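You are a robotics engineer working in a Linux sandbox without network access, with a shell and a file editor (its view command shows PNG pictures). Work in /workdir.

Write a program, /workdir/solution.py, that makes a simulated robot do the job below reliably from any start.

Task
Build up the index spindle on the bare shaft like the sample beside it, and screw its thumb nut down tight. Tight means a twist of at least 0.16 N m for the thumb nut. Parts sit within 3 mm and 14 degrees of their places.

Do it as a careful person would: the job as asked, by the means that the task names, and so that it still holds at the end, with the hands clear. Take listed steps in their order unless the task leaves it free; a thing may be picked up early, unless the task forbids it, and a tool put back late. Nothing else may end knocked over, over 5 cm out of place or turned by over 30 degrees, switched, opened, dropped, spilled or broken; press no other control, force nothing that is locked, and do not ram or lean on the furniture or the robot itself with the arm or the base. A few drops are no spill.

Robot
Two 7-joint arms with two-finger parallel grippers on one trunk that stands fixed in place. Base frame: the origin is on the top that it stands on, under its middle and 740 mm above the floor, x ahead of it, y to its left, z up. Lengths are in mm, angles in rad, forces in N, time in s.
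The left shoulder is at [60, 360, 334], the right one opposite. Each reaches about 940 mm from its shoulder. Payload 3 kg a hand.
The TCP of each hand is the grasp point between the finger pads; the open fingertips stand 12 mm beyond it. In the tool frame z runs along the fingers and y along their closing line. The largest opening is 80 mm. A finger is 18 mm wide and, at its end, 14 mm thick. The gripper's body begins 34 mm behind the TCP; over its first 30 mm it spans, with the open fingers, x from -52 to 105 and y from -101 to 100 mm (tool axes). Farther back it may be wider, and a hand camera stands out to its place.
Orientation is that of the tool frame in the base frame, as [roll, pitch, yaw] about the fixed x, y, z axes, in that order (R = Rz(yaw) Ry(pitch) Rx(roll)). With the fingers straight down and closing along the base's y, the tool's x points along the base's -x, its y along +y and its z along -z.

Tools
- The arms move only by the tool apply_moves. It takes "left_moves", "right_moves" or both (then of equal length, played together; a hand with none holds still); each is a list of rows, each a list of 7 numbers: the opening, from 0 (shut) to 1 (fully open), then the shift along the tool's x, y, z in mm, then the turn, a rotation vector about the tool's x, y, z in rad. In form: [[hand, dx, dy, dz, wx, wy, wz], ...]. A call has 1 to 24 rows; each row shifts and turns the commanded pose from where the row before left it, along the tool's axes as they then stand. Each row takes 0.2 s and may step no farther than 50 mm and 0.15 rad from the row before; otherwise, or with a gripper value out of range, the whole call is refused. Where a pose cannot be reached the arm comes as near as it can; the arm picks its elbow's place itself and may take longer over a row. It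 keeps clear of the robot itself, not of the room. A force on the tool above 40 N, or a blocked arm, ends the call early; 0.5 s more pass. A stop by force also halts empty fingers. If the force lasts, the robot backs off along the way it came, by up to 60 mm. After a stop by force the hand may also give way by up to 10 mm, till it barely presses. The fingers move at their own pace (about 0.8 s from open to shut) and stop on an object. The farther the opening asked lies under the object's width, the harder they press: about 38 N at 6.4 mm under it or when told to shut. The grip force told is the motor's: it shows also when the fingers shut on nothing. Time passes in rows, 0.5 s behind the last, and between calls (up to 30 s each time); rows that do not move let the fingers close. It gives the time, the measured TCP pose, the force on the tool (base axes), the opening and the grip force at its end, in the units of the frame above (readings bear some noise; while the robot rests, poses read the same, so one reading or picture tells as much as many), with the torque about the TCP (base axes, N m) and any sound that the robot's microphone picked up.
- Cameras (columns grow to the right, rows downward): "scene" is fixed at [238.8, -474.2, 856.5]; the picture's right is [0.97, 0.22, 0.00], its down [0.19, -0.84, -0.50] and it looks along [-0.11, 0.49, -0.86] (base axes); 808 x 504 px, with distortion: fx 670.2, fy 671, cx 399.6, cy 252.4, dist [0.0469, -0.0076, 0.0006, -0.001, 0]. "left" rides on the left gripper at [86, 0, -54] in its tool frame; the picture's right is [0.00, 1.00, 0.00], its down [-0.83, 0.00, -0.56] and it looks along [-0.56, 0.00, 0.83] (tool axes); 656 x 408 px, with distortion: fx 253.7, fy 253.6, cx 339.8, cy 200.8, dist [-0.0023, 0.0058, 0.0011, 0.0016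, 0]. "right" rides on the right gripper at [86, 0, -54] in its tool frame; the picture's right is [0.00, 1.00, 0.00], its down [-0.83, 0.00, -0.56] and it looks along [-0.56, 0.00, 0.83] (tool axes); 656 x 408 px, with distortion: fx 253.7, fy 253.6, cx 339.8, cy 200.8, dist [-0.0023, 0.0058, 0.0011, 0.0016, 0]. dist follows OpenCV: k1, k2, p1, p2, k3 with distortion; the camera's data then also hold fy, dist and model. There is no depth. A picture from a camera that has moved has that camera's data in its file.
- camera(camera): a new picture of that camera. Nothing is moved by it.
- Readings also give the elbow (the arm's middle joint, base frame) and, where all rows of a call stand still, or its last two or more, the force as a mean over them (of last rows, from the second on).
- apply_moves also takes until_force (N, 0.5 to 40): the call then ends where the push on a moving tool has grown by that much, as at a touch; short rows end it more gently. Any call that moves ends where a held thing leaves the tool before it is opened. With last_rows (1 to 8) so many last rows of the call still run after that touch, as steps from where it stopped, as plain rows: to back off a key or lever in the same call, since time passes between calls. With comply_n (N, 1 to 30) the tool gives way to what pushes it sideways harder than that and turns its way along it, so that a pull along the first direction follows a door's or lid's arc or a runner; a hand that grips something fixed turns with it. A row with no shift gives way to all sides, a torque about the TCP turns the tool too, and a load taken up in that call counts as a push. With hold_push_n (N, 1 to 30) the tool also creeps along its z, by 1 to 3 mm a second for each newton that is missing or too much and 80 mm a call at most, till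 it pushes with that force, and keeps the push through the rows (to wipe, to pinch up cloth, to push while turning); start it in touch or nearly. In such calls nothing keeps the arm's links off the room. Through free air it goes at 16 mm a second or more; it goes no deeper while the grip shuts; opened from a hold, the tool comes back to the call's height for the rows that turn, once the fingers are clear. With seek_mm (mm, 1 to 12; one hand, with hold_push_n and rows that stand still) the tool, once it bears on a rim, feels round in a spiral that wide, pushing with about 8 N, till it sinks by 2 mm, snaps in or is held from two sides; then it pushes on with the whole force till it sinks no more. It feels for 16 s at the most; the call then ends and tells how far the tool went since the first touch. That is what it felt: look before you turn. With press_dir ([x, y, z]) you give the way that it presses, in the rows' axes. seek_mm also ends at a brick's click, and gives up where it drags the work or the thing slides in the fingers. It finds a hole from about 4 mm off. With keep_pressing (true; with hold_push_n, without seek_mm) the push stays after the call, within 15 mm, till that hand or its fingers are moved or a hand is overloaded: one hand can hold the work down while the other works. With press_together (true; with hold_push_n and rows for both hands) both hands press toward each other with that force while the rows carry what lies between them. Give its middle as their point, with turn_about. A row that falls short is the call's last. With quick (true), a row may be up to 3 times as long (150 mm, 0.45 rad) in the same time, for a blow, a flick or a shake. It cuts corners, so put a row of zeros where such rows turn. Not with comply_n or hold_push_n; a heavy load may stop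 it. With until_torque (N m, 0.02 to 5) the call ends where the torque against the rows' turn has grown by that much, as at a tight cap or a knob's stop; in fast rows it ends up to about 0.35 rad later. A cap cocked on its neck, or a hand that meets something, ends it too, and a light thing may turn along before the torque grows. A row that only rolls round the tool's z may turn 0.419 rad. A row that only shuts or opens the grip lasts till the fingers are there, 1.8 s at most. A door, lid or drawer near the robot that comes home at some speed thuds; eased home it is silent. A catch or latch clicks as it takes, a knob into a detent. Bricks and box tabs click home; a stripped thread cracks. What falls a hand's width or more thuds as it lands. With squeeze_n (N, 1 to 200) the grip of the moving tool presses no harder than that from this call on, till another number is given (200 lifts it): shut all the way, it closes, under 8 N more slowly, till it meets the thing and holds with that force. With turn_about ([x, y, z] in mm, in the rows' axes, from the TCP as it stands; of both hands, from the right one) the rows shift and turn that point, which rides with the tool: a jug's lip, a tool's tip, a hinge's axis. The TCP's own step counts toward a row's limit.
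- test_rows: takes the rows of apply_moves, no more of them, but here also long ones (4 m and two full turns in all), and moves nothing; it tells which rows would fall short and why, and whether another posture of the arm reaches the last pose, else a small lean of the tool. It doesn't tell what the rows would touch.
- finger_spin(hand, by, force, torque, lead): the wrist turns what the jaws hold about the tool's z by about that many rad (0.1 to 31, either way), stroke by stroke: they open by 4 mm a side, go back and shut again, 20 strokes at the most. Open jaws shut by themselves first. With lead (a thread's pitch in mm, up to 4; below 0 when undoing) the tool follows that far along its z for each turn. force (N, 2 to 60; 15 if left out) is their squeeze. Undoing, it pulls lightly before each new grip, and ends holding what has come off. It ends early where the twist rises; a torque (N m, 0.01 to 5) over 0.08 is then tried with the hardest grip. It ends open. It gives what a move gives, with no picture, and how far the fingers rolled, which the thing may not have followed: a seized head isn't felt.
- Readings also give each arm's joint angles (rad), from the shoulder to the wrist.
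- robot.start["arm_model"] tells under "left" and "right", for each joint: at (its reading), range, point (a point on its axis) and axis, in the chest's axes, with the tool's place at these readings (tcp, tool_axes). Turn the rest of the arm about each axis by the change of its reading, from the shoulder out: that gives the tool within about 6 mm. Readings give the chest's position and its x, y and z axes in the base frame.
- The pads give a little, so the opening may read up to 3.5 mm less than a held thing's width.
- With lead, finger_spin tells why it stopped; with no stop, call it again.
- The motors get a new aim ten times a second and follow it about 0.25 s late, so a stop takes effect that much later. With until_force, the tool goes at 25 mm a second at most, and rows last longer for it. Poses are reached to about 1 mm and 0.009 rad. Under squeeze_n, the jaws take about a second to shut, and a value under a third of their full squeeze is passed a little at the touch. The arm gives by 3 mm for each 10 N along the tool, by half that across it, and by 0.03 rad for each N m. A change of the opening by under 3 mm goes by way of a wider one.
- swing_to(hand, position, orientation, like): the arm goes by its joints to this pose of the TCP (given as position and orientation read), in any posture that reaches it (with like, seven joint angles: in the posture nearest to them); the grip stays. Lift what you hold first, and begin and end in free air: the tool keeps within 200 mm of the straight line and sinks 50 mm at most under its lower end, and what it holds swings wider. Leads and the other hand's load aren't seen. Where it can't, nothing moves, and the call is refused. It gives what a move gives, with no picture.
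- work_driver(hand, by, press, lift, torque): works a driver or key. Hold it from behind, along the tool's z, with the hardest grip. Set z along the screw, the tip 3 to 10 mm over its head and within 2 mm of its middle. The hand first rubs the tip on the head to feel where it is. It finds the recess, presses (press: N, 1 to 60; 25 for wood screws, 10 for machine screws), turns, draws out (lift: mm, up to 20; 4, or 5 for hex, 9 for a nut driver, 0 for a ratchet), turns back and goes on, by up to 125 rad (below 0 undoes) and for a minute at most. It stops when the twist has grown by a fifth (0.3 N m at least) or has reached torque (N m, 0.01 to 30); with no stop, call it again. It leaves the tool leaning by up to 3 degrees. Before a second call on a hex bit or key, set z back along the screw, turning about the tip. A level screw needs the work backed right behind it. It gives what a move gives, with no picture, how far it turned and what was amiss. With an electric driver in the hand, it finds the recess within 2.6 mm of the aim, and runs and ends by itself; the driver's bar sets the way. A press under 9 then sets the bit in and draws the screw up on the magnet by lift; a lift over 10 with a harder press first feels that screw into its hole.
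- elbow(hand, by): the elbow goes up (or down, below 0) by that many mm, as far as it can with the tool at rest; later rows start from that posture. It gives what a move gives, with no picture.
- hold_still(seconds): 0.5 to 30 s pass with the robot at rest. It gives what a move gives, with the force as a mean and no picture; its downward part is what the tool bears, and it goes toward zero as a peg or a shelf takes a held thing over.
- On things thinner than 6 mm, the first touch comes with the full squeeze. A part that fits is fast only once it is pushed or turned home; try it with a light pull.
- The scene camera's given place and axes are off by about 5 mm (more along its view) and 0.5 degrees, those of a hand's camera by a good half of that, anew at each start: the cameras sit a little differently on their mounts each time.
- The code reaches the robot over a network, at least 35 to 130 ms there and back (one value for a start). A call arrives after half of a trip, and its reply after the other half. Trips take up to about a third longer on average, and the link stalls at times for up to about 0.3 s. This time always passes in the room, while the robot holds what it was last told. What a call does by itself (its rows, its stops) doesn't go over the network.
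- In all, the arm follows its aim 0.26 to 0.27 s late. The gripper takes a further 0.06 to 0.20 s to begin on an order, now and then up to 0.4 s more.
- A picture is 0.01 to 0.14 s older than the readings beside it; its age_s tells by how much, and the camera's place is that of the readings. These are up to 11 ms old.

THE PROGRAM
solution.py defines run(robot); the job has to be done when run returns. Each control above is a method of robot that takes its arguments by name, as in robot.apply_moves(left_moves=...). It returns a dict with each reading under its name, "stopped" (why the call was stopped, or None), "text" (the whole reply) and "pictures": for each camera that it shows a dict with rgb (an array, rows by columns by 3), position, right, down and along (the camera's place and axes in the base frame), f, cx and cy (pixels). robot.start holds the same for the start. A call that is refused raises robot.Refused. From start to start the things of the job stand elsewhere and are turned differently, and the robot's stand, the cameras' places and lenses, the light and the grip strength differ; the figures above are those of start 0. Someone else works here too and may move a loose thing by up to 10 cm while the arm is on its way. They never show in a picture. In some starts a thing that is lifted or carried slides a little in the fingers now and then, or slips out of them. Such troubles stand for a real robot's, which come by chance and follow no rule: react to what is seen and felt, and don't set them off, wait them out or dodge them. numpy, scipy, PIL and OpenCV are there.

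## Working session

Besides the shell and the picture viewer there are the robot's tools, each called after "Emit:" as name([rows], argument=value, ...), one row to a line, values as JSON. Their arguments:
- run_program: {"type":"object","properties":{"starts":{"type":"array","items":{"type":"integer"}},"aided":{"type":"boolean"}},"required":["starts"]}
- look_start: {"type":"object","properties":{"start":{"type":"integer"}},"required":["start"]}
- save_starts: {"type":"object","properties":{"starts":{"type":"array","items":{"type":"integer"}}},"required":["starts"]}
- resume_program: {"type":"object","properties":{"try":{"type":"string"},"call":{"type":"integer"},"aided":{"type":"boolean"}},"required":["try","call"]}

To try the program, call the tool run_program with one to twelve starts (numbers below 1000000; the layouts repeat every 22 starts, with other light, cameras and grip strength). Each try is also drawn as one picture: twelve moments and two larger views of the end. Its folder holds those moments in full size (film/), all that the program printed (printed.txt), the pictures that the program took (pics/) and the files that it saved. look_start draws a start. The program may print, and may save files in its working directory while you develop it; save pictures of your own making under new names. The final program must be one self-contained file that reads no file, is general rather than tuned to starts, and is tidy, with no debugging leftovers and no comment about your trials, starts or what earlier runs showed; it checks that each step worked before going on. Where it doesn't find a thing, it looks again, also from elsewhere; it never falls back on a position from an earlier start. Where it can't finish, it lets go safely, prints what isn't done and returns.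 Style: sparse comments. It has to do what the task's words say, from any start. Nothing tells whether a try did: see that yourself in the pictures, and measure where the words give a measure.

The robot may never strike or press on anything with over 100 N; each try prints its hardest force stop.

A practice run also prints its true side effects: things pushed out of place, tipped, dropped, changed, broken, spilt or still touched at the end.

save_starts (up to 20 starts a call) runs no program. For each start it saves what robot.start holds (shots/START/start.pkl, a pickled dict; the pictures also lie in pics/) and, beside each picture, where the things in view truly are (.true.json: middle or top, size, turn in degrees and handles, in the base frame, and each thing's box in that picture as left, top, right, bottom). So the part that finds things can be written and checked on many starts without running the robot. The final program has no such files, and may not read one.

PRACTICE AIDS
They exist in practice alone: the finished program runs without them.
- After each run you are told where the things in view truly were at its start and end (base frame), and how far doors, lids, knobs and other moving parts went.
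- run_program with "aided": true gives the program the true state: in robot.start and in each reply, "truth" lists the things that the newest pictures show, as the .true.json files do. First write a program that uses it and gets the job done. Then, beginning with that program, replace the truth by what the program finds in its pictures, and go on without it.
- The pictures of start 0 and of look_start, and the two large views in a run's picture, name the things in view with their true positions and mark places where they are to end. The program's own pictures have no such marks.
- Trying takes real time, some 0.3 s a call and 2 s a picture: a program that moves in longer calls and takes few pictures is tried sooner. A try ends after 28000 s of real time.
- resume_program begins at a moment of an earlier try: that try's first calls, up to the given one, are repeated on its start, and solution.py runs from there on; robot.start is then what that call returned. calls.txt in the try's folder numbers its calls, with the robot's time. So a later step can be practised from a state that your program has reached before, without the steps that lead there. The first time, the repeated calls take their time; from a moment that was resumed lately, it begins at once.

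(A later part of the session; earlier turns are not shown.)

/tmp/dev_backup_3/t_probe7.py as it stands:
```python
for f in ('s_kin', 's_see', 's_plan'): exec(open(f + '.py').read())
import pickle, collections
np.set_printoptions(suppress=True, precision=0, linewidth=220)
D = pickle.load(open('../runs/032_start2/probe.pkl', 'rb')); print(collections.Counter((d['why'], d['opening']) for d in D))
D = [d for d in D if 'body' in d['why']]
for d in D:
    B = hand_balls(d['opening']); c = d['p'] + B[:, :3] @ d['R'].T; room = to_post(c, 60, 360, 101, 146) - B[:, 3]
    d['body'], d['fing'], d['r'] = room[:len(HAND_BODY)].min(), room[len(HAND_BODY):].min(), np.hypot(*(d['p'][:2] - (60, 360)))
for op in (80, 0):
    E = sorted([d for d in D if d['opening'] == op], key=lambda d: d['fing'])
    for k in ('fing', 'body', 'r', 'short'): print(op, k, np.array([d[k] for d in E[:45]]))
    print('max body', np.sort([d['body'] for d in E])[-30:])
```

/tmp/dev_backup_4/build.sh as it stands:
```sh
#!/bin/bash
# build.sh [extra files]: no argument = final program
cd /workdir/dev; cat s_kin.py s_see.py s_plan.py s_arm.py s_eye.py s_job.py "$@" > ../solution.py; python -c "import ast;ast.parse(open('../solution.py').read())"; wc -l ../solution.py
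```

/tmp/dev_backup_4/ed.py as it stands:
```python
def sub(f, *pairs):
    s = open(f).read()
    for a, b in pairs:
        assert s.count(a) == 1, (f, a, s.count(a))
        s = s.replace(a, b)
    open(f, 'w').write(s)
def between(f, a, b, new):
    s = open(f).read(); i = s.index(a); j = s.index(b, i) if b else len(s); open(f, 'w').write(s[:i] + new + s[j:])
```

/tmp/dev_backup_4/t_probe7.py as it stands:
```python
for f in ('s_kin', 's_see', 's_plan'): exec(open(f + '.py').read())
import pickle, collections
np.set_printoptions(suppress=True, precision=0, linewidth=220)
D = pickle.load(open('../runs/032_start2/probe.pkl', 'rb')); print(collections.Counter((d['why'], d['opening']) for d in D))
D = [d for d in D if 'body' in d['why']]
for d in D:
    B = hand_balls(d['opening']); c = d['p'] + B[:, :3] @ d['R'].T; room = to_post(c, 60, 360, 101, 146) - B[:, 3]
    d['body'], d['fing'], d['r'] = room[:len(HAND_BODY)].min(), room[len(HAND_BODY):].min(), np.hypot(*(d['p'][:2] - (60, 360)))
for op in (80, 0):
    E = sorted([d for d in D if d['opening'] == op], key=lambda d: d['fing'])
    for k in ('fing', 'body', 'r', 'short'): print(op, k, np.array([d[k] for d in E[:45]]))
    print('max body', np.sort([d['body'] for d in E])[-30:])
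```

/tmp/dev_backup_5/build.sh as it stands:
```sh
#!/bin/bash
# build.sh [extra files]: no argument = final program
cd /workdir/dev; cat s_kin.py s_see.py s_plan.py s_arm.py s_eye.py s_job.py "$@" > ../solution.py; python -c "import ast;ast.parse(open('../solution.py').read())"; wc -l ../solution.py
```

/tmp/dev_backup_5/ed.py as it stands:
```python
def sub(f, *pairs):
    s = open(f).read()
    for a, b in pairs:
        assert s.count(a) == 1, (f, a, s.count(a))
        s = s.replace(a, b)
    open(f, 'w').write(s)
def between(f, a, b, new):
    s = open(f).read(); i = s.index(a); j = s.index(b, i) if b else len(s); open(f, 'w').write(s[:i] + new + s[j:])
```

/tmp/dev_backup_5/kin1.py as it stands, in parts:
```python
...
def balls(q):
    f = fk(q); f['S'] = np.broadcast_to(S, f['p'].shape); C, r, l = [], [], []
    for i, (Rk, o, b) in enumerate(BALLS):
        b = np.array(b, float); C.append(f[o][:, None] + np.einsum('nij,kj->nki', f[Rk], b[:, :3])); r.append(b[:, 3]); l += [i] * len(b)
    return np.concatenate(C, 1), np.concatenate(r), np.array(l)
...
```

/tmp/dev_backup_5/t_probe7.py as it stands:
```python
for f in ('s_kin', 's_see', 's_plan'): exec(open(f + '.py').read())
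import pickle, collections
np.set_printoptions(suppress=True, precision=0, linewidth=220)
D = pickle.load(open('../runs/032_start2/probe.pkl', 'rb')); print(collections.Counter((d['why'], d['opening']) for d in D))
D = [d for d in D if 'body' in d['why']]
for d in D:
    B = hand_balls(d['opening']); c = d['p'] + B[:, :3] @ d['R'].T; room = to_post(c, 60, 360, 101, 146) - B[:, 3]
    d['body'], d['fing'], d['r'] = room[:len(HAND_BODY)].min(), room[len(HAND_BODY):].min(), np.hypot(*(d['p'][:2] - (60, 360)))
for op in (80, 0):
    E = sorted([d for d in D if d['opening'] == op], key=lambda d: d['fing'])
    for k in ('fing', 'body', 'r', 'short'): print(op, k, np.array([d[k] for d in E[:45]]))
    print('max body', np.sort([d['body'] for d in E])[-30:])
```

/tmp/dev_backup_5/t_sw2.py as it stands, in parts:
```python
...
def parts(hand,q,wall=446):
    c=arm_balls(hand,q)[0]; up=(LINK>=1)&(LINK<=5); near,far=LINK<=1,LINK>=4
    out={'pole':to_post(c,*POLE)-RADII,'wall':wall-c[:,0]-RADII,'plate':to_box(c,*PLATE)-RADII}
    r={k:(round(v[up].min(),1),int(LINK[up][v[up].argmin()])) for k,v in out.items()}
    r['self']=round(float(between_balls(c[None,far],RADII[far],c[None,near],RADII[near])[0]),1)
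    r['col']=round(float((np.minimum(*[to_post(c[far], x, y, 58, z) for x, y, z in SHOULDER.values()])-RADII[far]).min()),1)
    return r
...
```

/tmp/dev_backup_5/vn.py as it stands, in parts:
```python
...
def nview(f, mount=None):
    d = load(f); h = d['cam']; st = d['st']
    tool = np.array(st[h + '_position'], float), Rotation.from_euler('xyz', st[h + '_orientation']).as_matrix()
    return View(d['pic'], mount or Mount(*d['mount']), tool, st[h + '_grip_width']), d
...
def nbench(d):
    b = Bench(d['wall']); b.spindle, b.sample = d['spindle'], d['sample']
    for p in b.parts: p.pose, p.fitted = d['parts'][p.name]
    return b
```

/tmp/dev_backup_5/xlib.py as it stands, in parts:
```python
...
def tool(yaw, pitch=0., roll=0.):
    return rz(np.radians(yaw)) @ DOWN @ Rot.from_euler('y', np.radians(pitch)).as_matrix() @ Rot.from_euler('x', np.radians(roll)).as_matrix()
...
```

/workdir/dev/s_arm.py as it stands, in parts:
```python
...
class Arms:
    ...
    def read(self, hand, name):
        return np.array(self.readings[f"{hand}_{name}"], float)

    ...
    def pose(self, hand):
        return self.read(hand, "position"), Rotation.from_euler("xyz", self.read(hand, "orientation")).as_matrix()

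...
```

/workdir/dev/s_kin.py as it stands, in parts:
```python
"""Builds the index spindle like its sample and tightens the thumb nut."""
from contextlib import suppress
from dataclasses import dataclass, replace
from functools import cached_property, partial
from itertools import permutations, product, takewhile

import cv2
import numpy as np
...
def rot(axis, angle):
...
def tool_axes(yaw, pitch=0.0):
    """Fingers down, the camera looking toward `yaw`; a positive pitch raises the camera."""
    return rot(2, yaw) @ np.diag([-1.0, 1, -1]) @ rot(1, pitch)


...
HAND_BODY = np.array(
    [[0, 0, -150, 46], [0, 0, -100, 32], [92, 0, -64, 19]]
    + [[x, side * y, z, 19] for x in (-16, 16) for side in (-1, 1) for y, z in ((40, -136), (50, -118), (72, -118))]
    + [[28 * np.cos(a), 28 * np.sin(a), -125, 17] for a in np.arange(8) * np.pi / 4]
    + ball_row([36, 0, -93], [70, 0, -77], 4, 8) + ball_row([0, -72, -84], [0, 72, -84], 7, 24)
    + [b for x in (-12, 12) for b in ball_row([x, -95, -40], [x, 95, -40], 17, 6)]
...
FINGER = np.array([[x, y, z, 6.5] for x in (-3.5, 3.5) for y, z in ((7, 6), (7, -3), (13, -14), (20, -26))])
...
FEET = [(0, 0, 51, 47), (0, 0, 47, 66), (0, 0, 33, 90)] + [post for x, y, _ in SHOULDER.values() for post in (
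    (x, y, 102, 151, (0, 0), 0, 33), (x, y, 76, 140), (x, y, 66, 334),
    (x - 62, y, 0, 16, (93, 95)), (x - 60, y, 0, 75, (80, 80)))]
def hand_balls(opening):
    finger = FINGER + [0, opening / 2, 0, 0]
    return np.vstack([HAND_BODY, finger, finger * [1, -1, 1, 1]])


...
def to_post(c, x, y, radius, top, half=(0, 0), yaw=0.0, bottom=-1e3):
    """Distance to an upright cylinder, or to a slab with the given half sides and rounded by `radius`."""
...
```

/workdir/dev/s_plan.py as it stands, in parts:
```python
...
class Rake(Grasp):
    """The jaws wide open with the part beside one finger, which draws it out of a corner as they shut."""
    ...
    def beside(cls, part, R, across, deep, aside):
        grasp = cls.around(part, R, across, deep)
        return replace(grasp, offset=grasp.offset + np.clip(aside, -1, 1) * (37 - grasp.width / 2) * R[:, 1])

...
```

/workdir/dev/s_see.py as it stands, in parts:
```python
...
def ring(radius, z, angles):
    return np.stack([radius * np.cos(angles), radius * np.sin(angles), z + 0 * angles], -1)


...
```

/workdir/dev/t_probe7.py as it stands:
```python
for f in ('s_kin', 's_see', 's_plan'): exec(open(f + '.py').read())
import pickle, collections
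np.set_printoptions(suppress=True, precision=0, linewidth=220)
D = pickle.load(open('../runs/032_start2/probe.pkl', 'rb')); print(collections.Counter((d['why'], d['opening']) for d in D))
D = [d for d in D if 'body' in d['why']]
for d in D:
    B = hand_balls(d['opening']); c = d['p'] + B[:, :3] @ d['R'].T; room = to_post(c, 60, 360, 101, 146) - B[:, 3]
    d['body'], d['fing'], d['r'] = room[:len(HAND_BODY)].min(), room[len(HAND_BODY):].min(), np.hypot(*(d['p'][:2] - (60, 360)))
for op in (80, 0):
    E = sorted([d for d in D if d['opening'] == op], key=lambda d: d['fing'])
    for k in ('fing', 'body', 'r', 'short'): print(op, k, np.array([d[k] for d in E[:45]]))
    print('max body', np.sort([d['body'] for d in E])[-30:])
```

```bash
cd /workdir/dev; export OMP_NUM_THREADS=1; cat > t_probe10.py <<'E'
exec(open('t_probe7.py').read().split('for d in D:\n    B')[0])
np.set_printoptions(suppress=True, precision=1, linewidth=220)
def ring_d(c, r=105, lo=31, hi=151):
    side = np.hypot(c[..., 0] - 60, c[..., 1] - 360) - r; ax = np.maximum(c[..., 2] - hi, lo - c[..., 2])
    return np.hypot(np.maximum(side, 0), np.maximum(ax, 0)) + np.minimum(np.maximum(side, ax), 0)
F = []
for d in D:
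    B = hand_balls(d['opening']); c = d['p'] + B[:, :3] @ d['R'].T; room = ring_d(c) - B[:, 3]; n = len(HAND_BODY)
    if room[:n].min() > 5: F.append(d); d['k'] = (room[n:].argmin()) % 8; d['room'] = room[n:].min(); d['z'] = c[n:][room[n:].argmin(), 2]
print(len(F))
for k in range(8): 
    v = [d['room'] for d in F if d['k'] == k]
    if v: print(FINGER[k], len(v), np.percentile(v, [0, 10, 50, 90, 100]))
for lo, hi in ((0, 15), (15, 20), (20, 25), (25, 30), (30, 35), (35, 45), (45, 99)):
    v = [d['room'] for d in F if lo <= d['z'] < hi]
    if v: print('z', lo, hi, len(v), np.percentile(v, [0, 10, 50, 90, 100]))
P = np.array([d['p'] for d in F]); R = np.array([d['R'] for d in F]); O = np.array([d['opening'] for d in F])
def res(x):
    r, lo, m, w, t1, t2, t3, z3, w3 = x
    pts = np.array([[s * ww, y, z] for s in (-1, -.5, 0, .5, 1) for a, b in (((w, 0, 12), (w, t1, 12)), ((w, t1, 12), (w, t2, -6)), ((w, t2, -6), (w3, t3, z3)), ((w, 0, 12), (w, 0, -6)), ((w, 0, -6), (w3, t3 - 17, z3))) for ww, y, z in np.linspace(a, b, 7)])
    out = []
    for s in (1, -1):
        loc = (pts[None] + O[:, None, None] / 2 * np.array([0, 1, 0])) * (1, s, 1)
        out.append(ring_d(P[:, None] + loc @ R.transpose(0, 2, 1), r - m, lo + m, 300).min(1) - m)
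    return np.minimum(*out)
x0 = np.array([105, 31, 5, 9, 14, 15, 28, -27, 9.])
s = least_squares(lambda x: np.r_[res(x), 0.03 * (x - x0)], x0, loss='soft_l1', f_scale=.5); print(s.x, np.percentile(res(s.x), [0, 5, 25, 50, 75, 95, 100]))
E
python t_probe10.py
```

```text
Counter({("the arm would meet the robot's body", 80): 249, ("the arm would meet the robot's body", 0): 243, ('joint 6 at its end (1 is at the shoulder)', 80): 1, ('joint 5 at its end (1 is at the shoulder)', 80): 1, ('the arm would meet the other arm', 80): 1, ('joint 5 at its end (1 is at the shoulder)', 0): 1, ('joint 2, 6 at its end (1 is at the shoulder)', 0): 1, ('the arm would meet the other arm', 0): 1})
252
[-3.5  7.   6.   6.5] 102 [-2.1  0.3  2.6  4.   4.4]
[-3.5  7.  -3.   6.5] 3 [-1.5 -1.3 -0.5 -0.3 -0.3]
[ -3.5  13.  -14.    6.5] 2 [-2.1 -2.  -1.6 -1.1 -1. ]
[3.5 7.  6.  6.5] 142 [-1.1  1.1  2.6  4.4 42.1]
[  3.5  13.  -14.    6.5] 2 [-1.  -1.  -0.8 -0.6 -0.6]
[  3.5  20.  -26.    6.5] 1 [1.5 1.5 1.5 1.5 1.5]
z 20 25 3 [-0.4 -0.   1.5 34.  42.1]
z 25 30 26 [-2.1 -1.6 -0.5  2.5  3.3]
z 30 35 28 [ 0.8  1.8  2.7  4.2 30.9]
z 35 45 68 [-0.2  1.2  2.7  4.2 12.6]
z 45 99 127 [-0.5  1.1  2.7  4.2  5.9]
[105.7  30.8  -5.    7.8  13.9   9.4  29.9 -24.1   9.9] [-2.  -1.3 -0.5  0.   0.5  1.2 37.4]
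```

```bash
cd /workdir/dev; export OMP_NUM_THREADS=1; cat > t_probe11.py <<'E'
exec(open('t_probe7.py').read().split('for d in D:\n    B')[0])
np.set_printoptions(suppress=True, precision=1, linewidth=220)
def report(body, finger, post):
    G = collections.defaultdict(list)
    for d in D:
        f = finger + [0, d['opening'] / 2, 0, 0]; B = np.vstack([body, f, f * [1, -1, 1, 1]])
        c = d['p'] + B[:, :3] @ d['R'].T; room = to_post(c, 60, 360, *post) - B[:, 3]; k = room.argmin()
        key = ('finger', 'low' if c[k, 2] < 33 else 'side') if k >= len(body) else tuple(map(float, (B[k, 0], abs(B[k, 1]), B[k, 2], B[k, 3])))
        G[key].append(room[k])
    for k, v in sorted(G.items(), key=lambda kv: -len(kv[1])): print(' ', k, len(v), np.percentile(v, [0, 10, 50, 90, 100]))
report(HAND_BODY, FINGER, (102, 151, (0, 0), 0, 33))
F2 = np.array([[x, y, z, 3] for x in (-6, 6) for y, z in ((3, 9.5), (11, 9.5), (3, 3), (11, 3), (3, -3))] + [[x, y, z, 6.5] for x in (-3.5, 3.5) for y, z in ((7, -3), (13, -14), (20, -26))])
print(); report(HAND_BODY, F2, (105, 151, (0, 0), 0, 31))
E
python t_probe11.py; cat > t_x.py <<'E'
from vn import *
np.set_printoptions(suppress=True, precision=1, linewidth=220)
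v, d = nview('../runs/042_start112/p027_spacer_approach.pkl'); print(v.tool, d['st']['right_grip_width'])
b = nbench(d); p = b.parts[2]; print(p.pose[0]); R = v.tool[1]
for t in np.linspace(0.6, 1, 5):
    g = Rake.beside(p, R, 0, 0, 0); 
    pos = v.tool[0] + t * 50 * R[:, 2]; B = hand_balls(80); c = pos + B[:, :3] @ R.T; room = to_post(c, *FEET[7]) - B[:, 3] if 0 else to_post(c, 60, 360, 102, 151, (0, 0), 0, 33) - B[:, 3]
    k = np.argsort(room)[:4]; print(t, pos, R.T @ (p.centre - pos), [(B[j].tolist(), round(room[j], 1), round(c[j, 2])) for j in k])
E
python t_x.py
```

```text
Counter({("the arm would meet the robot's body", 80): 249, ("the arm would meet the robot's body", 0): 243, ('joint 6 at its end (1 is at the shoulder)', 80): 1, ('joint 5 at its end (1 is at the shoulder)', 80): 1, ('the arm would meet the other arm', 80): 1, ('joint 5 at its end (1 is at the shoulder)', 0): 1, ('joint 2, 6 at its end (1 is at the shoulder)', 0): 1, ('the arm would meet the other arm', 0): 1})
  ('finger', 'side') 218 [ 2.5  4.1  5.7  7.2 15.6]
  (92.0, 0.0, -64.0, 19.0) 67 [-4.4 -2.8  0.5  3.8 17.2]
  ('finger', 'low') 60 [1.  1.7 3.8 6.1 7.3]
  (-45.0, 10.0, -52.0, 9.0) 59 [1.9 2.9 4.  5.4 6.3]
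  (-12.0, 95.0, -40.0, 6.0) 56 [-3.2 -2.4 -0.8  2.3  5.3]
  (12.0, 95.0, -40.0, 6.0) 23 [-3.3 -2.4 -0.6  5.2 44. ]
  (-12.0, 83.125, -40.0, 6.0) 4 [0.8 0.8 1.  1.4 1.5]
  (0.0, 84.0, -52.0, 18.5) 3 [-0.4 -0.3  0.4  3.1  3.8]
  (-16.0, 72.0, -118.0, 19.0) 1 [2.7 2.7 2.7 2.7 2.7]
  (-12.0, 71.25, -40.0, 6.0) 1 [3.7 3.7 3.7 3.7 3.7]

  ('finger', 'side') 233 [-1.3  0.1  1.2  2.2 10.3]
  ('finger', 'low') 61 [-2.1 -1.3 -0.1  1.7 39.8]
  (92.0, 0.0, -64.0, 19.0) 60 [-6.6 -5.  -2.5 -0.2 14.2]
  (-45.0, 10.0, -52.0, 9.0) 55 [-1.1 -0.1  1.   2.4  3.1]
  (-12.0, 95.0, -40.0, 6.0) 53 [-6.2 -5.4 -3.9 -1.9  1.5]
  (12.0, 95.0, -40.0, 6.0) 21 [-6.3 -5.4 -4.  -2.7  1.4]
  (-12.0, 83.125, -40.0, 6.0) 4 [-2.6 -2.5 -2.  -1.6 -1.5]
  (0.0, 84.0, -52.0, 18.5) 3 [-4.  -3.8 -3.2 -0.4  0.2]
  (-16.0, 72.0, -118.0, 19.0) 1 [-0.3 -0.3 -0.3 -0.3 -0.3]
  (-12.0, 71.25, -40.0, 6.0) 1 [0.7 0.7 0.7 0.7 0.7]
(array([160.7, 248.2,  64.9]), array([[ 0.9, -0.3, -0.4],
       [-0.2, -1. ,  0.1],
       [-0.4,  0. , -0.9]])) 79.7
[133.1 281.8  -0. ]
0.6 [149.6 251.2  37.2] [-10.5 -25.2  37.1] [([-3.5, -47.0, 6.0, 6.5], np.float64(6.3), 33), ([-45.0, -10.0, -52.0, 9.0], np.float64(6.6), 103), ([-3.5, -47.0, -3.0, 6.5], np.float64(9.6), 41), ([-45.0, -10.0, -64.0, 9.0], np.float64(10.3), 114)]
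0.7 [147.7 251.7  32.6] [-10.5 -25.2  32.1] [([-45.0, -10.0, -52.0, 9.0], np.float64(5.1), 98), ([-3.5, -47.0, 6.0, 6.5], np.float64(5.4), 28), ([-3.5, -47.0, -3.0, 6.5], np.float64(7.7), 37), ([-45.0, -10.0, -64.0, 9.0], np.float64(8.8), 109)]
0.8 [145.8 252.2  28. ] [-10.5 -25.2  27.1] [([-45.0, -10.0, -52.0, 9.0], np.float64(3.6), 93), ([-3.5, -47.0, -3.0, 6.5], np.float64(5.9), 32), ([-3.5, -47.0, 6.0, 6.5], np.float64(6.5), 24), ([-45.0, -10.0, -64.0, 9.0], np.float64(7.2), 104)]
0.9 [144.  252.7  23.4] [-10.5 -25.2  22.1] [([-45.0, -10.0, -52.0, 9.0], np.float64(2.1), 89), ([-3.5, -47.0, -3.0, 6.5], np.float64(5.4), 27), ([-12.0, -83.125, -40.0, 6.0], np.float64(5.6), 65), ([-45.0, -10.0, -64.0, 9.0], np.float64(5.7), 100)]
1.0 [142.1 253.2  18.8] [-10.5 -25.2  17.1] [([-45.0, -10.0, -52.0, 9.0], np.float64(0.6), 84), ([-12.0, -83.125, -40.0, 6.0], np.float64(3.7), 60), ([-12.0, -71.25, -40.0, 6.0], np.float64(4.1), 60), ([-45.0, -10.0, -64.0, 9.0], np.float64(4.2), 95)]
```

```bash
cd /workdir/dev; export OMP_NUM_THREADS=1; cat > t_x.py <<'E'
from vn import *
from scipy.optimize import differential_evolution
np.set_printoptions(suppress=True, precision=2, linewidth=220)
v, d = nview('../runs/042_start112/p027_spacer_approach.pkl')
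b = nbench(d); p = b.parts[2]
BIAS = np.zeros(len(HAND_BODY) + 16)
H = HAND_BODY; BIAS[:len(H)] = np.where(H[:, 0] == -45, -4, np.where(H[:, 0] == 92, -0.5, np.where(H[:, 2] == -40, .8, 0))); BIAS[len(H):] = -4.5
things = b.things(p); balls = hand_balls(80)
def room(P, R):
    c = P[:, None] + balls[:, :3] @ R.transpose(0, 2, 1)
    keep = to_post(c, 60, 360, 102, 151, (0, 0), 0, 33) + BIAS
    floor = c[..., 2] + 99 * (np.arange(len(balls)) >= len(H))
    rest = np.minimum.reduce([floor] + [to_post(c, *t) for t in things + FEET[4:8]])
    return (np.minimum(keep, rest) - balls[:, 3]).min(1)
def f(X, xm, zm):
    yaw, pitch, roll, x, y, z = X; R = tool_axes(yaw, pitch) @ rot(0, roll); P = p.centre - np.einsum('nij,jn->ni', R, np.array([x, y, z]))
    tip = P[:, 2] + 12 * R[:, 2, 2] - 9 * abs(R[:, 2, 0]) - 54 * abs(R[:, 2, 1])
    return -np.minimum(room(P, R), 2 * tip - 2)
for r in (107, 104, 110):
  for ang in (-47, -80):
    p.pose = np.array([60, 360, 0]) + ring(r, 0, np.radians(ang)), p.pose[1]
    for xm, zm, roll in ((12.5, 15.5, 0.001), (9, 12, 0.001), (9, 12, 0.3), (6, 9, 0.3)):
        res = min((differential_evolution(f, [(-np.pi, np.pi), (-.7, 1.2), (-roll, roll), (-xm, xm), (-26, 26), (0, zm)], args=(xm, zm), vectorized=True, updating='deferred', popsize=25, maxiter=120, seed=s, polish=False, tol=1e-3) for s in range(2)), key=lambda r: r.fun)
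        print(r, ang, xm, zm, roll, 'room %.1f' % -res.fun, res.x, flush=True)
E
timeout 550 python t_x.py
```

```text
107 -47 12.5 15.5 0.001 room 0.1 [ -1.45   0.95   0.     0.83 -10.6   15.5 ]
107 -47 9 12 0.001 room -1.2 [  2.69  -0.58   0.    -2.89 -26.    12.  ]
107 -47 9 12 0.3 room 0.3 [-0.62  0.97 -0.13 -8.86 25.99 12.  ]
107 -47 6 9 0.3 room -2.1 [ -1.35   1.01  -0.17  -5.99 -21.67   8.98]
107 -80 12.5 15.5 0.001 room 3.9 [ -1.78   0.93   0.    -1.84 -26.    15.5 ]
107 -80 9 12 0.001 room 1.7 [-0.91  0.94 -0.   -2.79 21.77 12.  ]
107 -80 9 12 0.3 room 1.7 [-1.3   1.02  0.12 -8.96 25.94 11.99]
107 -80 6 9 0.3 room 0.3 [-0.97  0.96 -0.02 -5.98 21.97  9.  ]
104 -47 12.5 15.5 0.001 room -0.8 [ -1.44   0.95  -0.     1.29 -11.6   15.5 ]
104 -47 9 12 0.001 room -1.9 [ -1.32   1.    -0.    -4.09 -10.47  12.  ]
104 -47 9 12 0.3 room -0.2 [ -1.02   1.04  -0.3   -9.   -23.38  11.99]
104 -47 6 9 0.3 room -2.9 [ -1.47   0.97   0.    -2.37 -14.38   9.  ]
104 -80 12.5 15.5 0.001 room 2.4 [ -1.7    0.96  -0.    -3.3  -26.    15.5 ]
104 -80 9 12 0.001 room 0.6 [-0.96  0.96 -0.   -3.89 23.1  12.  ]
104 -80 9 12 0.3 room 0.6 [-0.96  0.96 -0.01 -3.69 23.08 12.  ]
104 -80 6 9 0.3 room -0.8 [-0.99  0.97 -0.05 -6.   23.49  9.  ]
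110 -47 12.5 15.5 0.001 room 1.3 [ -1.47   0.94  -0.     0.18 -14.04  15.5 ]
110 -47 9 12 0.001 room 0.1 [  2.68  -0.57   0.    -1.93 -26.    12.  ]
110 -47 9 12 0.3 room 0.8 [ -0.99   1.02  -0.3   -9.   -18.32  11.96]
110 -47 6 9 0.3 room -1.6 [-1.34  0.99 -0.02 -5.88 -7.66  8.99]
110 -80 12.5 15.5 0.001 room 4.9 [-1.13  0.94 -0.   -4.4  25.99 15.5 ]
110 -80 9 12 0.001 room 3.3 [ -1.74   0.94   0.    -4.95 -26.    12.  ]
110 -80 9 12 0.3 room 3.3 [ -1.75   0.93   0.01  -4.65 -25.97  12.  ]
110 -80 6 9 0.3 room 1.3 [-0.99  0.96 -0.   -5.95 21.43  9.  ]
```

```bash
cd /workdir/dev; python - <<'E'
from ed import *
sub('s_kin.py', ('''"""Builds the index spindle like its sample and tightens the thumb nut."""
''', '''"""Builds the index spindle like its sample and tightens the thumb nut.

The hands' cameras find the spindle, the sample and the parts. Each part is taken with a planned grasp,
stood upright in a clear spot first if need be, threaded on the shaft and checked there.
A pose is a pair of a position (mm) and a rotation matrix.
"""
'''))
E
./build.sh; cp ../solution.py /tmp/final_1.py; cp -r /workdir/dev /tmp/dev_backup_6; grep -n "open(\|pickle\|truth\|DEV" ../solution.py; sed -n 1,30p ../solution.py; tail -32 ../solution.py
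```

```text
1755 ../solution.py
"""Builds the index spindle like its sample and tightens the thumb nut.

The hands' cameras find the spindle, the sample and the parts. Each part is taken with a planned grasp,
stood upright in a clear spot first if need be, threaded on the shaft and checked there.
A pose is a pair of a position (mm) and a rotation matrix.
"""
from contextlib import suppress
from dataclasses import dataclass, replace
from functools import cached_property, partial
from itertools import permutations, product, takewhile

import cv2
import numpy as np
from scipy import ndimage
from scipy.optimize import least_squares
from scipy.spatial.transform import Rotation

# ---------------------------------------------------------------- arm model

HANDS = ("left", "right")
OTHER = {"left": "right", "right": "left"}
SIDE = {"left": 1.0, "right": -1.0}
SHOULDER = {h: np.array([60.0, 360.0 * SIDE[h], 334.0]) for h in HANDS}
SIGN = {"left": np.array([-1.0, 1, -1, 1, -1, 1, -1]), "right": np.ones(7)}
Q_LO = np.array([-2.862, -1.728, -2.862, 0.105, -2.862, -0.576, -3.648])
Q_HI = np.array([2.862, 1.728, 2.862, 3.037, 2.862, 3.124, 2.077])
LEVER = np.array([500.0, 550, 400, 500, 220, 240, 110])
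UPPER = np.array([82.5, 0, 316])
FORE = np.array([-82.5, 0, 384])
WRIST_OFFSET, TOOL_LENGTH = 88.0, 207.0
    def pull_tight(self, hand):
        """Turns the nut in small steps, pressing down on it; true once the twist is reached beyond the noise."""
        arms, twists = self.arms, []
        arms.roll(hand, -STROKE / 2, 0.41)
        arms.grip(hand, 0, comply_n=1.5)
        while len(twists) < 24:
            arms.roll(hand, 0.036, 0.02, sink=0 if twists else 2.5)
            twists.append(arms.read(hand, "torque")[2])
            if any(np.mean(twists[-n:]) - 3.5 * TORQUE_NOISE / np.sqrt(n) > TWIST for n in range(1, len(twists) + 1)):
                return True
        return False

    def withdraw(self):
        """Sets down what may still be held and leaves the hand open, well above the work."""
        arms, hand = self.arms, self.arms.hand
        if arms.opening[hand] == 0 and arms.read(hand, "grip_width") > 5:
            arms.move(hand, at_height(arms.pose(hand), 15), 5, until_force=5)
        self.let_go(hand, max(arms.opening[hand], arms.read(hand, "grip_width") + 16 * (arms.opening[hand] == 0)))
        arms.move(hand, at_height(arms.pose(hand), max(arms.pose(hand)[0][2], 220)))


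def run(robot):
    job = Job(robot)
    try:
        job.build()
    except Exception as trouble:
        print(f"Stopped: {trouble}.")
    with suppress(robot.Refused):
        job.withdraw()
    undone = [f"the {part.name} isn't on the shaft" for part in job.bench.parts if not part.fitted]
    undone += ["the thumb nut isn't tight"] * (not job.tight)
    print(f"Not done: {', '.join(undone)}." if undone else "The spindle is built and its thumb nut is tight.")
```

Emit:
run_program(starts=[119,120,121,122,123,124,125,126,127,128,129,130])

```text
start 119: the program ran to its end; ended at 594 s after 349 calls; force stops 0; side effects: none; picture: runs/043_start119/film.png
truly, at the start (base frame, mm): toothed pulley middle [128.0, 197.0, 10.0], turned -130.0 degrees; slotted disc middle [104.0, -209.0, 7.0], turned -14.0 degrees; shaft spacer middle [245.0, 150.0, 7.0], turned 57.0 degrees; sensor flag middle [266.0, 39.0, 7.0], turned -89.0 degrees; thumb nut middle [302.0, -20.0, 7.0], turned -113.0 degrees; spindle base middle [155.0, 0.0, 56.0], turned -90.0 degrees
truly, at the end (base frame, mm): toothed pulley middle [155.0, 0.0, 46.0], turned -93.0 degrees; slotted disc middle [155.0, 0.0, 63.0], turned -91.0 degrees; shaft spacer middle [155.0, 0.0, 77.0], turned 58.0 degrees; sensor flag middle [163.0, 0.0, 90.0], turned -89.0 degrees; thumb nut middle [155.0, 0.0, 105.0], turned -25.0 degrees; spindle base middle [155.0, 0.0, 56.0], turned -90.0 degrees
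The spindle is built and its thumb nut is tight.

start 120: the program ran to its end; ended at 687 s after 379 calls; force stops 0; side effects: none; picture: runs/043_start120/film.png
truly, at the start (base frame, mm): toothed pulley middle [179.0, -30.0, 10.0], turned -64.0 degrees; slotted disc middle [41.0, -167.0, 7.0], turned 56.0 degrees; shaft spacer middle [341.0, 83.0, 7.0], turned 62.0 degrees; sensor flag middle [74.0, 210.0, 7.0], turned -2.0 degrees; thumb nut middle [297.0, 23.0, 7.0], turned -9.0 degrees; spindle base middle [155.0, 100.0, 56.0], turned -90.0 degrees
truly, at the end (base frame, mm): toothed pulley middle [155.0, 100.0, 46.0], turned -91.0 degrees; slotted disc middle [155.0, 100.0, 63.0], turned -94.0 degrees; shaft spacer middle [156.0, 100.0, 77.0], turned 140.0 degrees; sensor flag middle [163.0, 100.0, 90.0], turned -89.0 degrees; thumb nut middle [155.0, 100.0, 105.0], turned 80.0 degrees; spindle base middle [155.0, 100.0, 56.0], turned -90.0 degrees
The spindle is built and its thumb nut is tight.

start 121: the program ran to its end; ended at 639 s after 354 calls; force stops 0; side effects: none; picture: runs/043_start121/film.png
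truly, at the start (base frame, mm): toothed pulley middle [199.0, -199.0, 10.0], turned -154.0 degrees; slotted disc middle [312.0, 61.0, 7.0], turned -99.0 degrees; shaft spacer middle [295.0, -28.0, 7.0], turned -82.0 degrees; sensor flag middle [151.0, 215.0, 7.0], turned 14.0 degrees; thumb nut middle [253.0, -221.0, 7.0], turned -179.0 degrees; spindle base middle [155.0, 0.0, 56.0], turned -90.0 degrees
truly, at the end (base frame, mm): toothed pulley middle [155.0, -1.0, 46.0], turned -89.0 degrees; slotted disc middle [155.0, -1.0, 63.0], turned -90.0 degrees; shaft spacer middle [155.0, 0.0, 77.0], turned -164.0 degrees; sensor flag middle [163.0, 0.0, 90.0], turned -89.0 degrees; thumb nut middle [155.0, 0.0, 105.0], turned -171.0 degrees; spindle base middle [155.0, 0.0, 56.0], turned -90.0 degrees
The spindle is built and its thumb nut is tight.

start 122: the program ran to its end; ended at 640 s after 366 calls; force stops 0; side effects: none; picture: runs/043_start122/film.png
truly, at the start (base frame, mm): toothed pulley middle [257.0, -207.0, 10.0], turned 112.0 degrees; slotted disc middle [85.0, -165.0, 7.0], turned 96.0 degrees; shaft spacer middle [285.0, 70.0, 7.0], turned -6.0 degrees; sensor flag middle [109.0, 126.0, 7.0], turned -162.0 degrees; thumb nut middle [250.0, 17.0, 7.0], turned -42.0 degrees; spindle base middle [155.0, 0.0, 56.0], turned -90.0 degrees
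truly, at the end (base frame, mm): toothed pulley middle [155.0, 0.0, 46.0], turned -88.0 degrees; slotted disc middle [155.0, 0.0, 63.0], turned -90.0 degrees; shaft spacer middle [155.0, 0.0, 77.0], turned -86.0 degrees; sensor flag middle [163.0, 0.0, 90.0], turned -91.0 degrees; thumb nut middle [155.0, 0.0, 105.0], turned -37.0 degrees; spindle base middle [155.0, 0.0, 56.0], turned -90.0 degrees
The spindle is built and its thumb nut is tight.

start 123: the program ran to its end; ended at 692 s after 386 calls; force stops 0; side effects: none; picture: runs/043_start123/film.png
truly, at the start (base frame, mm): toothed pulley middle [58.0, -102.0, 10.0], turned -99.0 degrees; slotted disc middle [201.0, -258.0, 7.0], turned 110.0 degrees; shaft spacer middle [177.0, -93.0, 7.0], turned -52.0 degrees; sensor flag middle [180.0, 139.0, 7.0], turned 11.0 degrees; thumb nut middle [275.0, 60.0, 7.0], turned 14.0 degrees; spindle base middle [155.0, 0.0, 56.0], turned -90.0 degrees
truly, at the end (base frame, mm): toothed pulley middle [155.0, -1.0, 46.0], turned -90.0 degrees; slotted disc middle [155.0, 0.0, 63.0], turned -88.0 degrees; shaft spacer middle [155.0, 0.0, 77.0], turned -51.0 degrees; sensor flag middle [163.0, 0.0, 90.0], turned -90.0 degrees; thumb nut middle [155.0, 0.0, 105.0], turned 22.0 degrees; spindle base middle [155.0, 0.0, 56.0], turned -90.0 degrees
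The spindle is built and its thumb nut is tight.

start 124: the program ran to its end; ended at 692 s after 376 calls; force stops 0; side effects: none; picture: runs/043_start124/film.png
truly, at the start (base frame, mm): toothed pulley middle [36.0, 140.0, 10.0], turned 62.0 degrees; slotted disc middle [283.0, -147.0, 7.0], turned 66.0 degrees; shaft spacer middle [55.0, 204.0, 7.0], turned 51.0 degrees; sensor flag middle [228.0, 176.0, 7.0], turned -144.0 degrees; thumb nut middle [193.0, -103.0, 7.0], turned -13.0 degrees; spindle base middle [155.0, 50.0, 56.0], turned -90.0 degrees
truly, at the end (base frame, mm): toothed pulley middle [155.0, 50.0, 46.0], turned -90.0 degrees; slotted disc middle [155.0, 50.0, 63.0], turned -89.0 degrees; shaft spacer middle [155.0, 49.0, 77.0], turned 48.0 degrees; sensor flag middle [163.0, 50.0, 90.0], turned -91.0 degrees; thumb nut middle [155.0, 50.0, 105.0], turned -86.0 degrees; spindle base middle [155.0, 50.0, 56.0], turned -91.0 degrees
The spindle is built and its thumb nut is tight.

start 125: the program ran to its end; ended at 716 s after 388 calls; force stops 0; side effects: none; picture: runs/043_start125/film.png
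truly, at the start (base frame, mm): toothed pulley middle [248.0, -106.0, 10.0], turned 121.0 degrees; slotted disc middle [202.0, -258.0, 7.0], turned 169.0 degrees; shaft spacer middle [-2.0, 205.0, 7.0], turned -86.0 degrees; sensor flag middle [159.0, 198.0, 7.0], turned 129.0 degrees; thumb nut middle [283.0, 14.0, 7.0], turned -164.0 degrees; spindle base middle [155.0, 100.0, 56.0], turned -90.0 degrees
truly, at the end (base frame, mm): toothed pulley middle [155.0, 100.0, 46.0], turned -91.0 degrees; slotted disc middle [155.0, 100.0, 63.0], turned -89.0 degrees; shaft spacer middle [155.0, 100.0, 77.0], turned -46.0 degrees; sensor flag middle [163.0, 100.0, 90.0], turned -91.0 degrees; thumb nut middle [155.0, 100.0, 105.0], turned -154.0 degrees; spindle base middle [155.0, 100.0, 56.0], turned -90.0 degrees
The spindle is built and its thumb nut is tight.

start 126: the program ran to its end; ended at 673 s after 381 calls; force stops 0; side effects: none; picture: runs/043_start126/film.png
truly, at the start (base frame, mm): toothed pulley middle [180.0, -204.0, 10.0], turned 160.0 degrees; slotted disc middle [342.0, -143.0, 7.0], turned -21.0 degrees; shaft spacer middle [231.0, 89.0, 7.0], turned -28.0 degrees; sensor flag middle [211.0, 170.0, 7.0], turned -45.0 degrees; thumb nut middle [96.0, -143.0, 7.0], turned -30.0 degrees; spindle base middle [155.0, 0.0, 56.0], turned -90.0 degrees
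truly, at the end (base frame, mm): toothed pulley middle [155.0, 0.0, 46.0], turned -90.0 degrees; slotted disc middle [155.0, 0.0, 63.0], turned -90.0 degrees; shaft spacer middle [155.0, 0.0, 77.0], turned -27.0 degrees; sensor flag middle [162.0, 0.0, 90.0], turned -92.0 degrees; thumb nut middle [155.0, 0.0, 105.0], turned -22.0 degrees; spindle base middle [155.0, 0.0, 56.0], turned -90.0 degrees
The spindle is built and its thumb nut is tight.

start 127: the program ran to its end; ended at 719 s after 388 calls; force stops 0; side effects: none; picture: runs/043_start127/film.png
truly, at the start (base frame, mm): toothed pulley middle [57.0, -124.0, 10.0], turned 163.0 degrees; slotted disc middle [251.0, -34.0, 7.0], turned 67.0 degrees; shaft spacer middle [87.0, 197.0, 7.0], turned -98.0 degrees; sensor flag middle [175.0, 208.0, 7.0], turned 35.0 degrees; thumb nut middle [228.0, -213.0, 7.0], turned -40.0 degrees; spindle base middle [155.0, 100.0, 56.0], turned -90.0 degrees
truly, at the end (base frame, mm): toothed pulley middle [155.0, 100.0, 46.0], turned -90.0 degrees; slotted disc middle [155.0, 100.0, 63.0], turned -90.0 degrees; shaft spacer middle [155.0, 100.0, 77.0], turned -98.0 degrees; sensor flag middle [163.0, 100.0, 90.0], turned -91.0 degrees; thumb nut middle [155.0, 100.0, 105.0], turned -109.0 degrees; spindle base middle [155.0, 100.0, 56.0], turned -90.0 degrees
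The spindle is built and its thumb nut is tight.

start 128: the program ran to its end; ended at 777 s after 421 calls; force stops 0; side effects: none; picture: runs/043_start128/film.png
truly, at the start (base frame, mm): toothed pulley middle [230.0, -305.0, 10.0], turned -72.0 degrees; slotted disc middle [282.0, -215.0, 7.0], turned 95.0 degrees; shaft spacer middle [116.0, 142.0, 7.0], turned 8.0 degrees; sensor flag middle [31.0, 191.0, 7.0], turned 138.0 degrees; thumb nut middle [-2.0, -85.0, 7.0], turned 82.0 degrees; spindle base middle [155.0, 0.0, 56.0], turned -90.0 degrees
truly, at the end (base frame, mm): toothed pulley middle [154.0, 0.0, 46.0], turned -90.0 degrees; slotted disc middle [154.0, 0.0, 63.0], turned -90.0 degrees; shaft spacer middle [154.0, 1.0, 77.0], turned -72.0 degrees; sensor flag middle [162.0, 0.0, 90.0], turned -90.0 degrees; thumb nut middle [154.0, 1.0, 105.0], turned -28.0 degrees; spindle base middle [154.0, 1.0, 56.0], turned -91.0 degrees
The spindle is built and its thumb nut is tight.

start 129: the program ran to its end; ended at 729 s after 396 calls; force stops 0; side effects: none; picture: runs/043_start129/film.png
truly, at the start (base frame, mm): toothed pulley middle [22.0, 126.0, 10.0], turned 70.0 degrees; slotted disc middle [112.0, -46.0, 7.0], turned -48.0 degrees; shaft spacer middle [258.0, 17.0, 7.0], turned -73.0 degrees; sensor flag middle [200.0, -49.0, 7.0], turned 175.0 degrees; thumb nut middle [69.0, -213.0, 7.0], turned 54.0 degrees; spindle base middle [155.0, 100.0, 56.0], turned -90.0 degrees
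truly, at the end (base frame, mm): toothed pulley middle [155.0, 100.0, 46.0], turned -93.0 degrees; slotted disc middle [155.0, 100.0, 63.0], turned -92.0 degrees; shaft spacer middle [154.0, 100.0, 77.0], turned 5.0 degrees; sensor flag middle [162.0, 100.0, 90.0], turned -90.0 degrees; thumb nut middle [155.0, 100.0, 105.0], turned -178.0 degrees; spindle base middle [155.0, 100.0, 56.0], turned -91.0 degrees
The spindle is built and its thumb nut is tight.

start 130: the program ran to its end; ended at 694 s after 379 calls; force stops 0; side effects: none; picture: runs/043_start130/film.png
truly, at the start (base frame, mm): toothed pulley middle [120.0, -210.0, 10.0], turned -8.0 degrees; slotted disc middle [179.0, -86.0, 7.0], turned -10.0 degrees; shaft spacer middle [68.0, 67.0, 7.0], turned -48.0 degrees; sensor flag middle [235.0, -2.0, 7.0], turned 128.0 degrees; thumb nut middle [158.0, 218.0, 7.0], turned 11.0 degrees; spindle base middle [155.0, 100.0, 56.0], turned -90.0 degrees
truly, at the end (base frame, mm): toothed pulley middle [155.0, 100.0, 46.0], turned -89.0 degrees; slotted disc middle [155.0, 100.0, 63.0], turned -90.0 degrees; shaft spacer middle [155.0, 100.0, 77.0], turned 152.0 degrees; sensor flag middle [162.0, 100.0, 90.0], turned -88.0 degrees; thumb nut middle [155.0, 100.0, 105.0], turned 21.0 degrees; spindle base middle [155.0, 100.0, 56.0], turned -90.0 degrees
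The spindle is built and its thumb nut is tight.
```

```bash
cd /workdir; ls; cmp solution.py /tmp/final_1.py && echo same; wc -l solution.py; ls runs | tail -20; ls runs/043_start128; for d in runs/043_*; do echo $d $(wc -l < $d/calls.txt) ; cat $d/printed.txt | head -5; done
```

```text
dev
pics
runs
shots
solution.py
start0
same
1755 solution.py
042_start111
042_start112
042_start113
042_start114
042_start115
042_start116
042_start117
042_start118
043_start119
043_start120
043_start121
043_start122
043_start123
043_start124
043_start125
043_start126
043_start127
043_start128
043_start129
043_start130
calls.txt
film
film.png
pics
printed.txt
solution.py
runs/043_start119 349
The spindle is built and its thumb nut is tight.
runs/043_start120 379
The spindle is built and its thumb nut is tight.
runs/043_start121 354
The spindle is built and its thumb nut is tight.
runs/043_start122 366
The spindle is built and its thumb nut is tight.
runs/043_start123 386
The spindle is built and its thumb nut is tight.
runs/043_start124 376
The spindle is built and its thumb nut is tight.
runs/043_start125 387
The spindle is built and its thumb nut is tight.
runs/043_start126 381
The spindle is built and its thumb nut is tight.
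runs/043_start127 388
The spindle is built and its thumb nut is tight.
runs/043_start128 421
The spindle is built and its thumb nut is tight.
runs/043_start129 396
The spindle is built and its thumb nut is tight.
runs/043_start130 379
The spindle is built and its thumb nut is tight.
```

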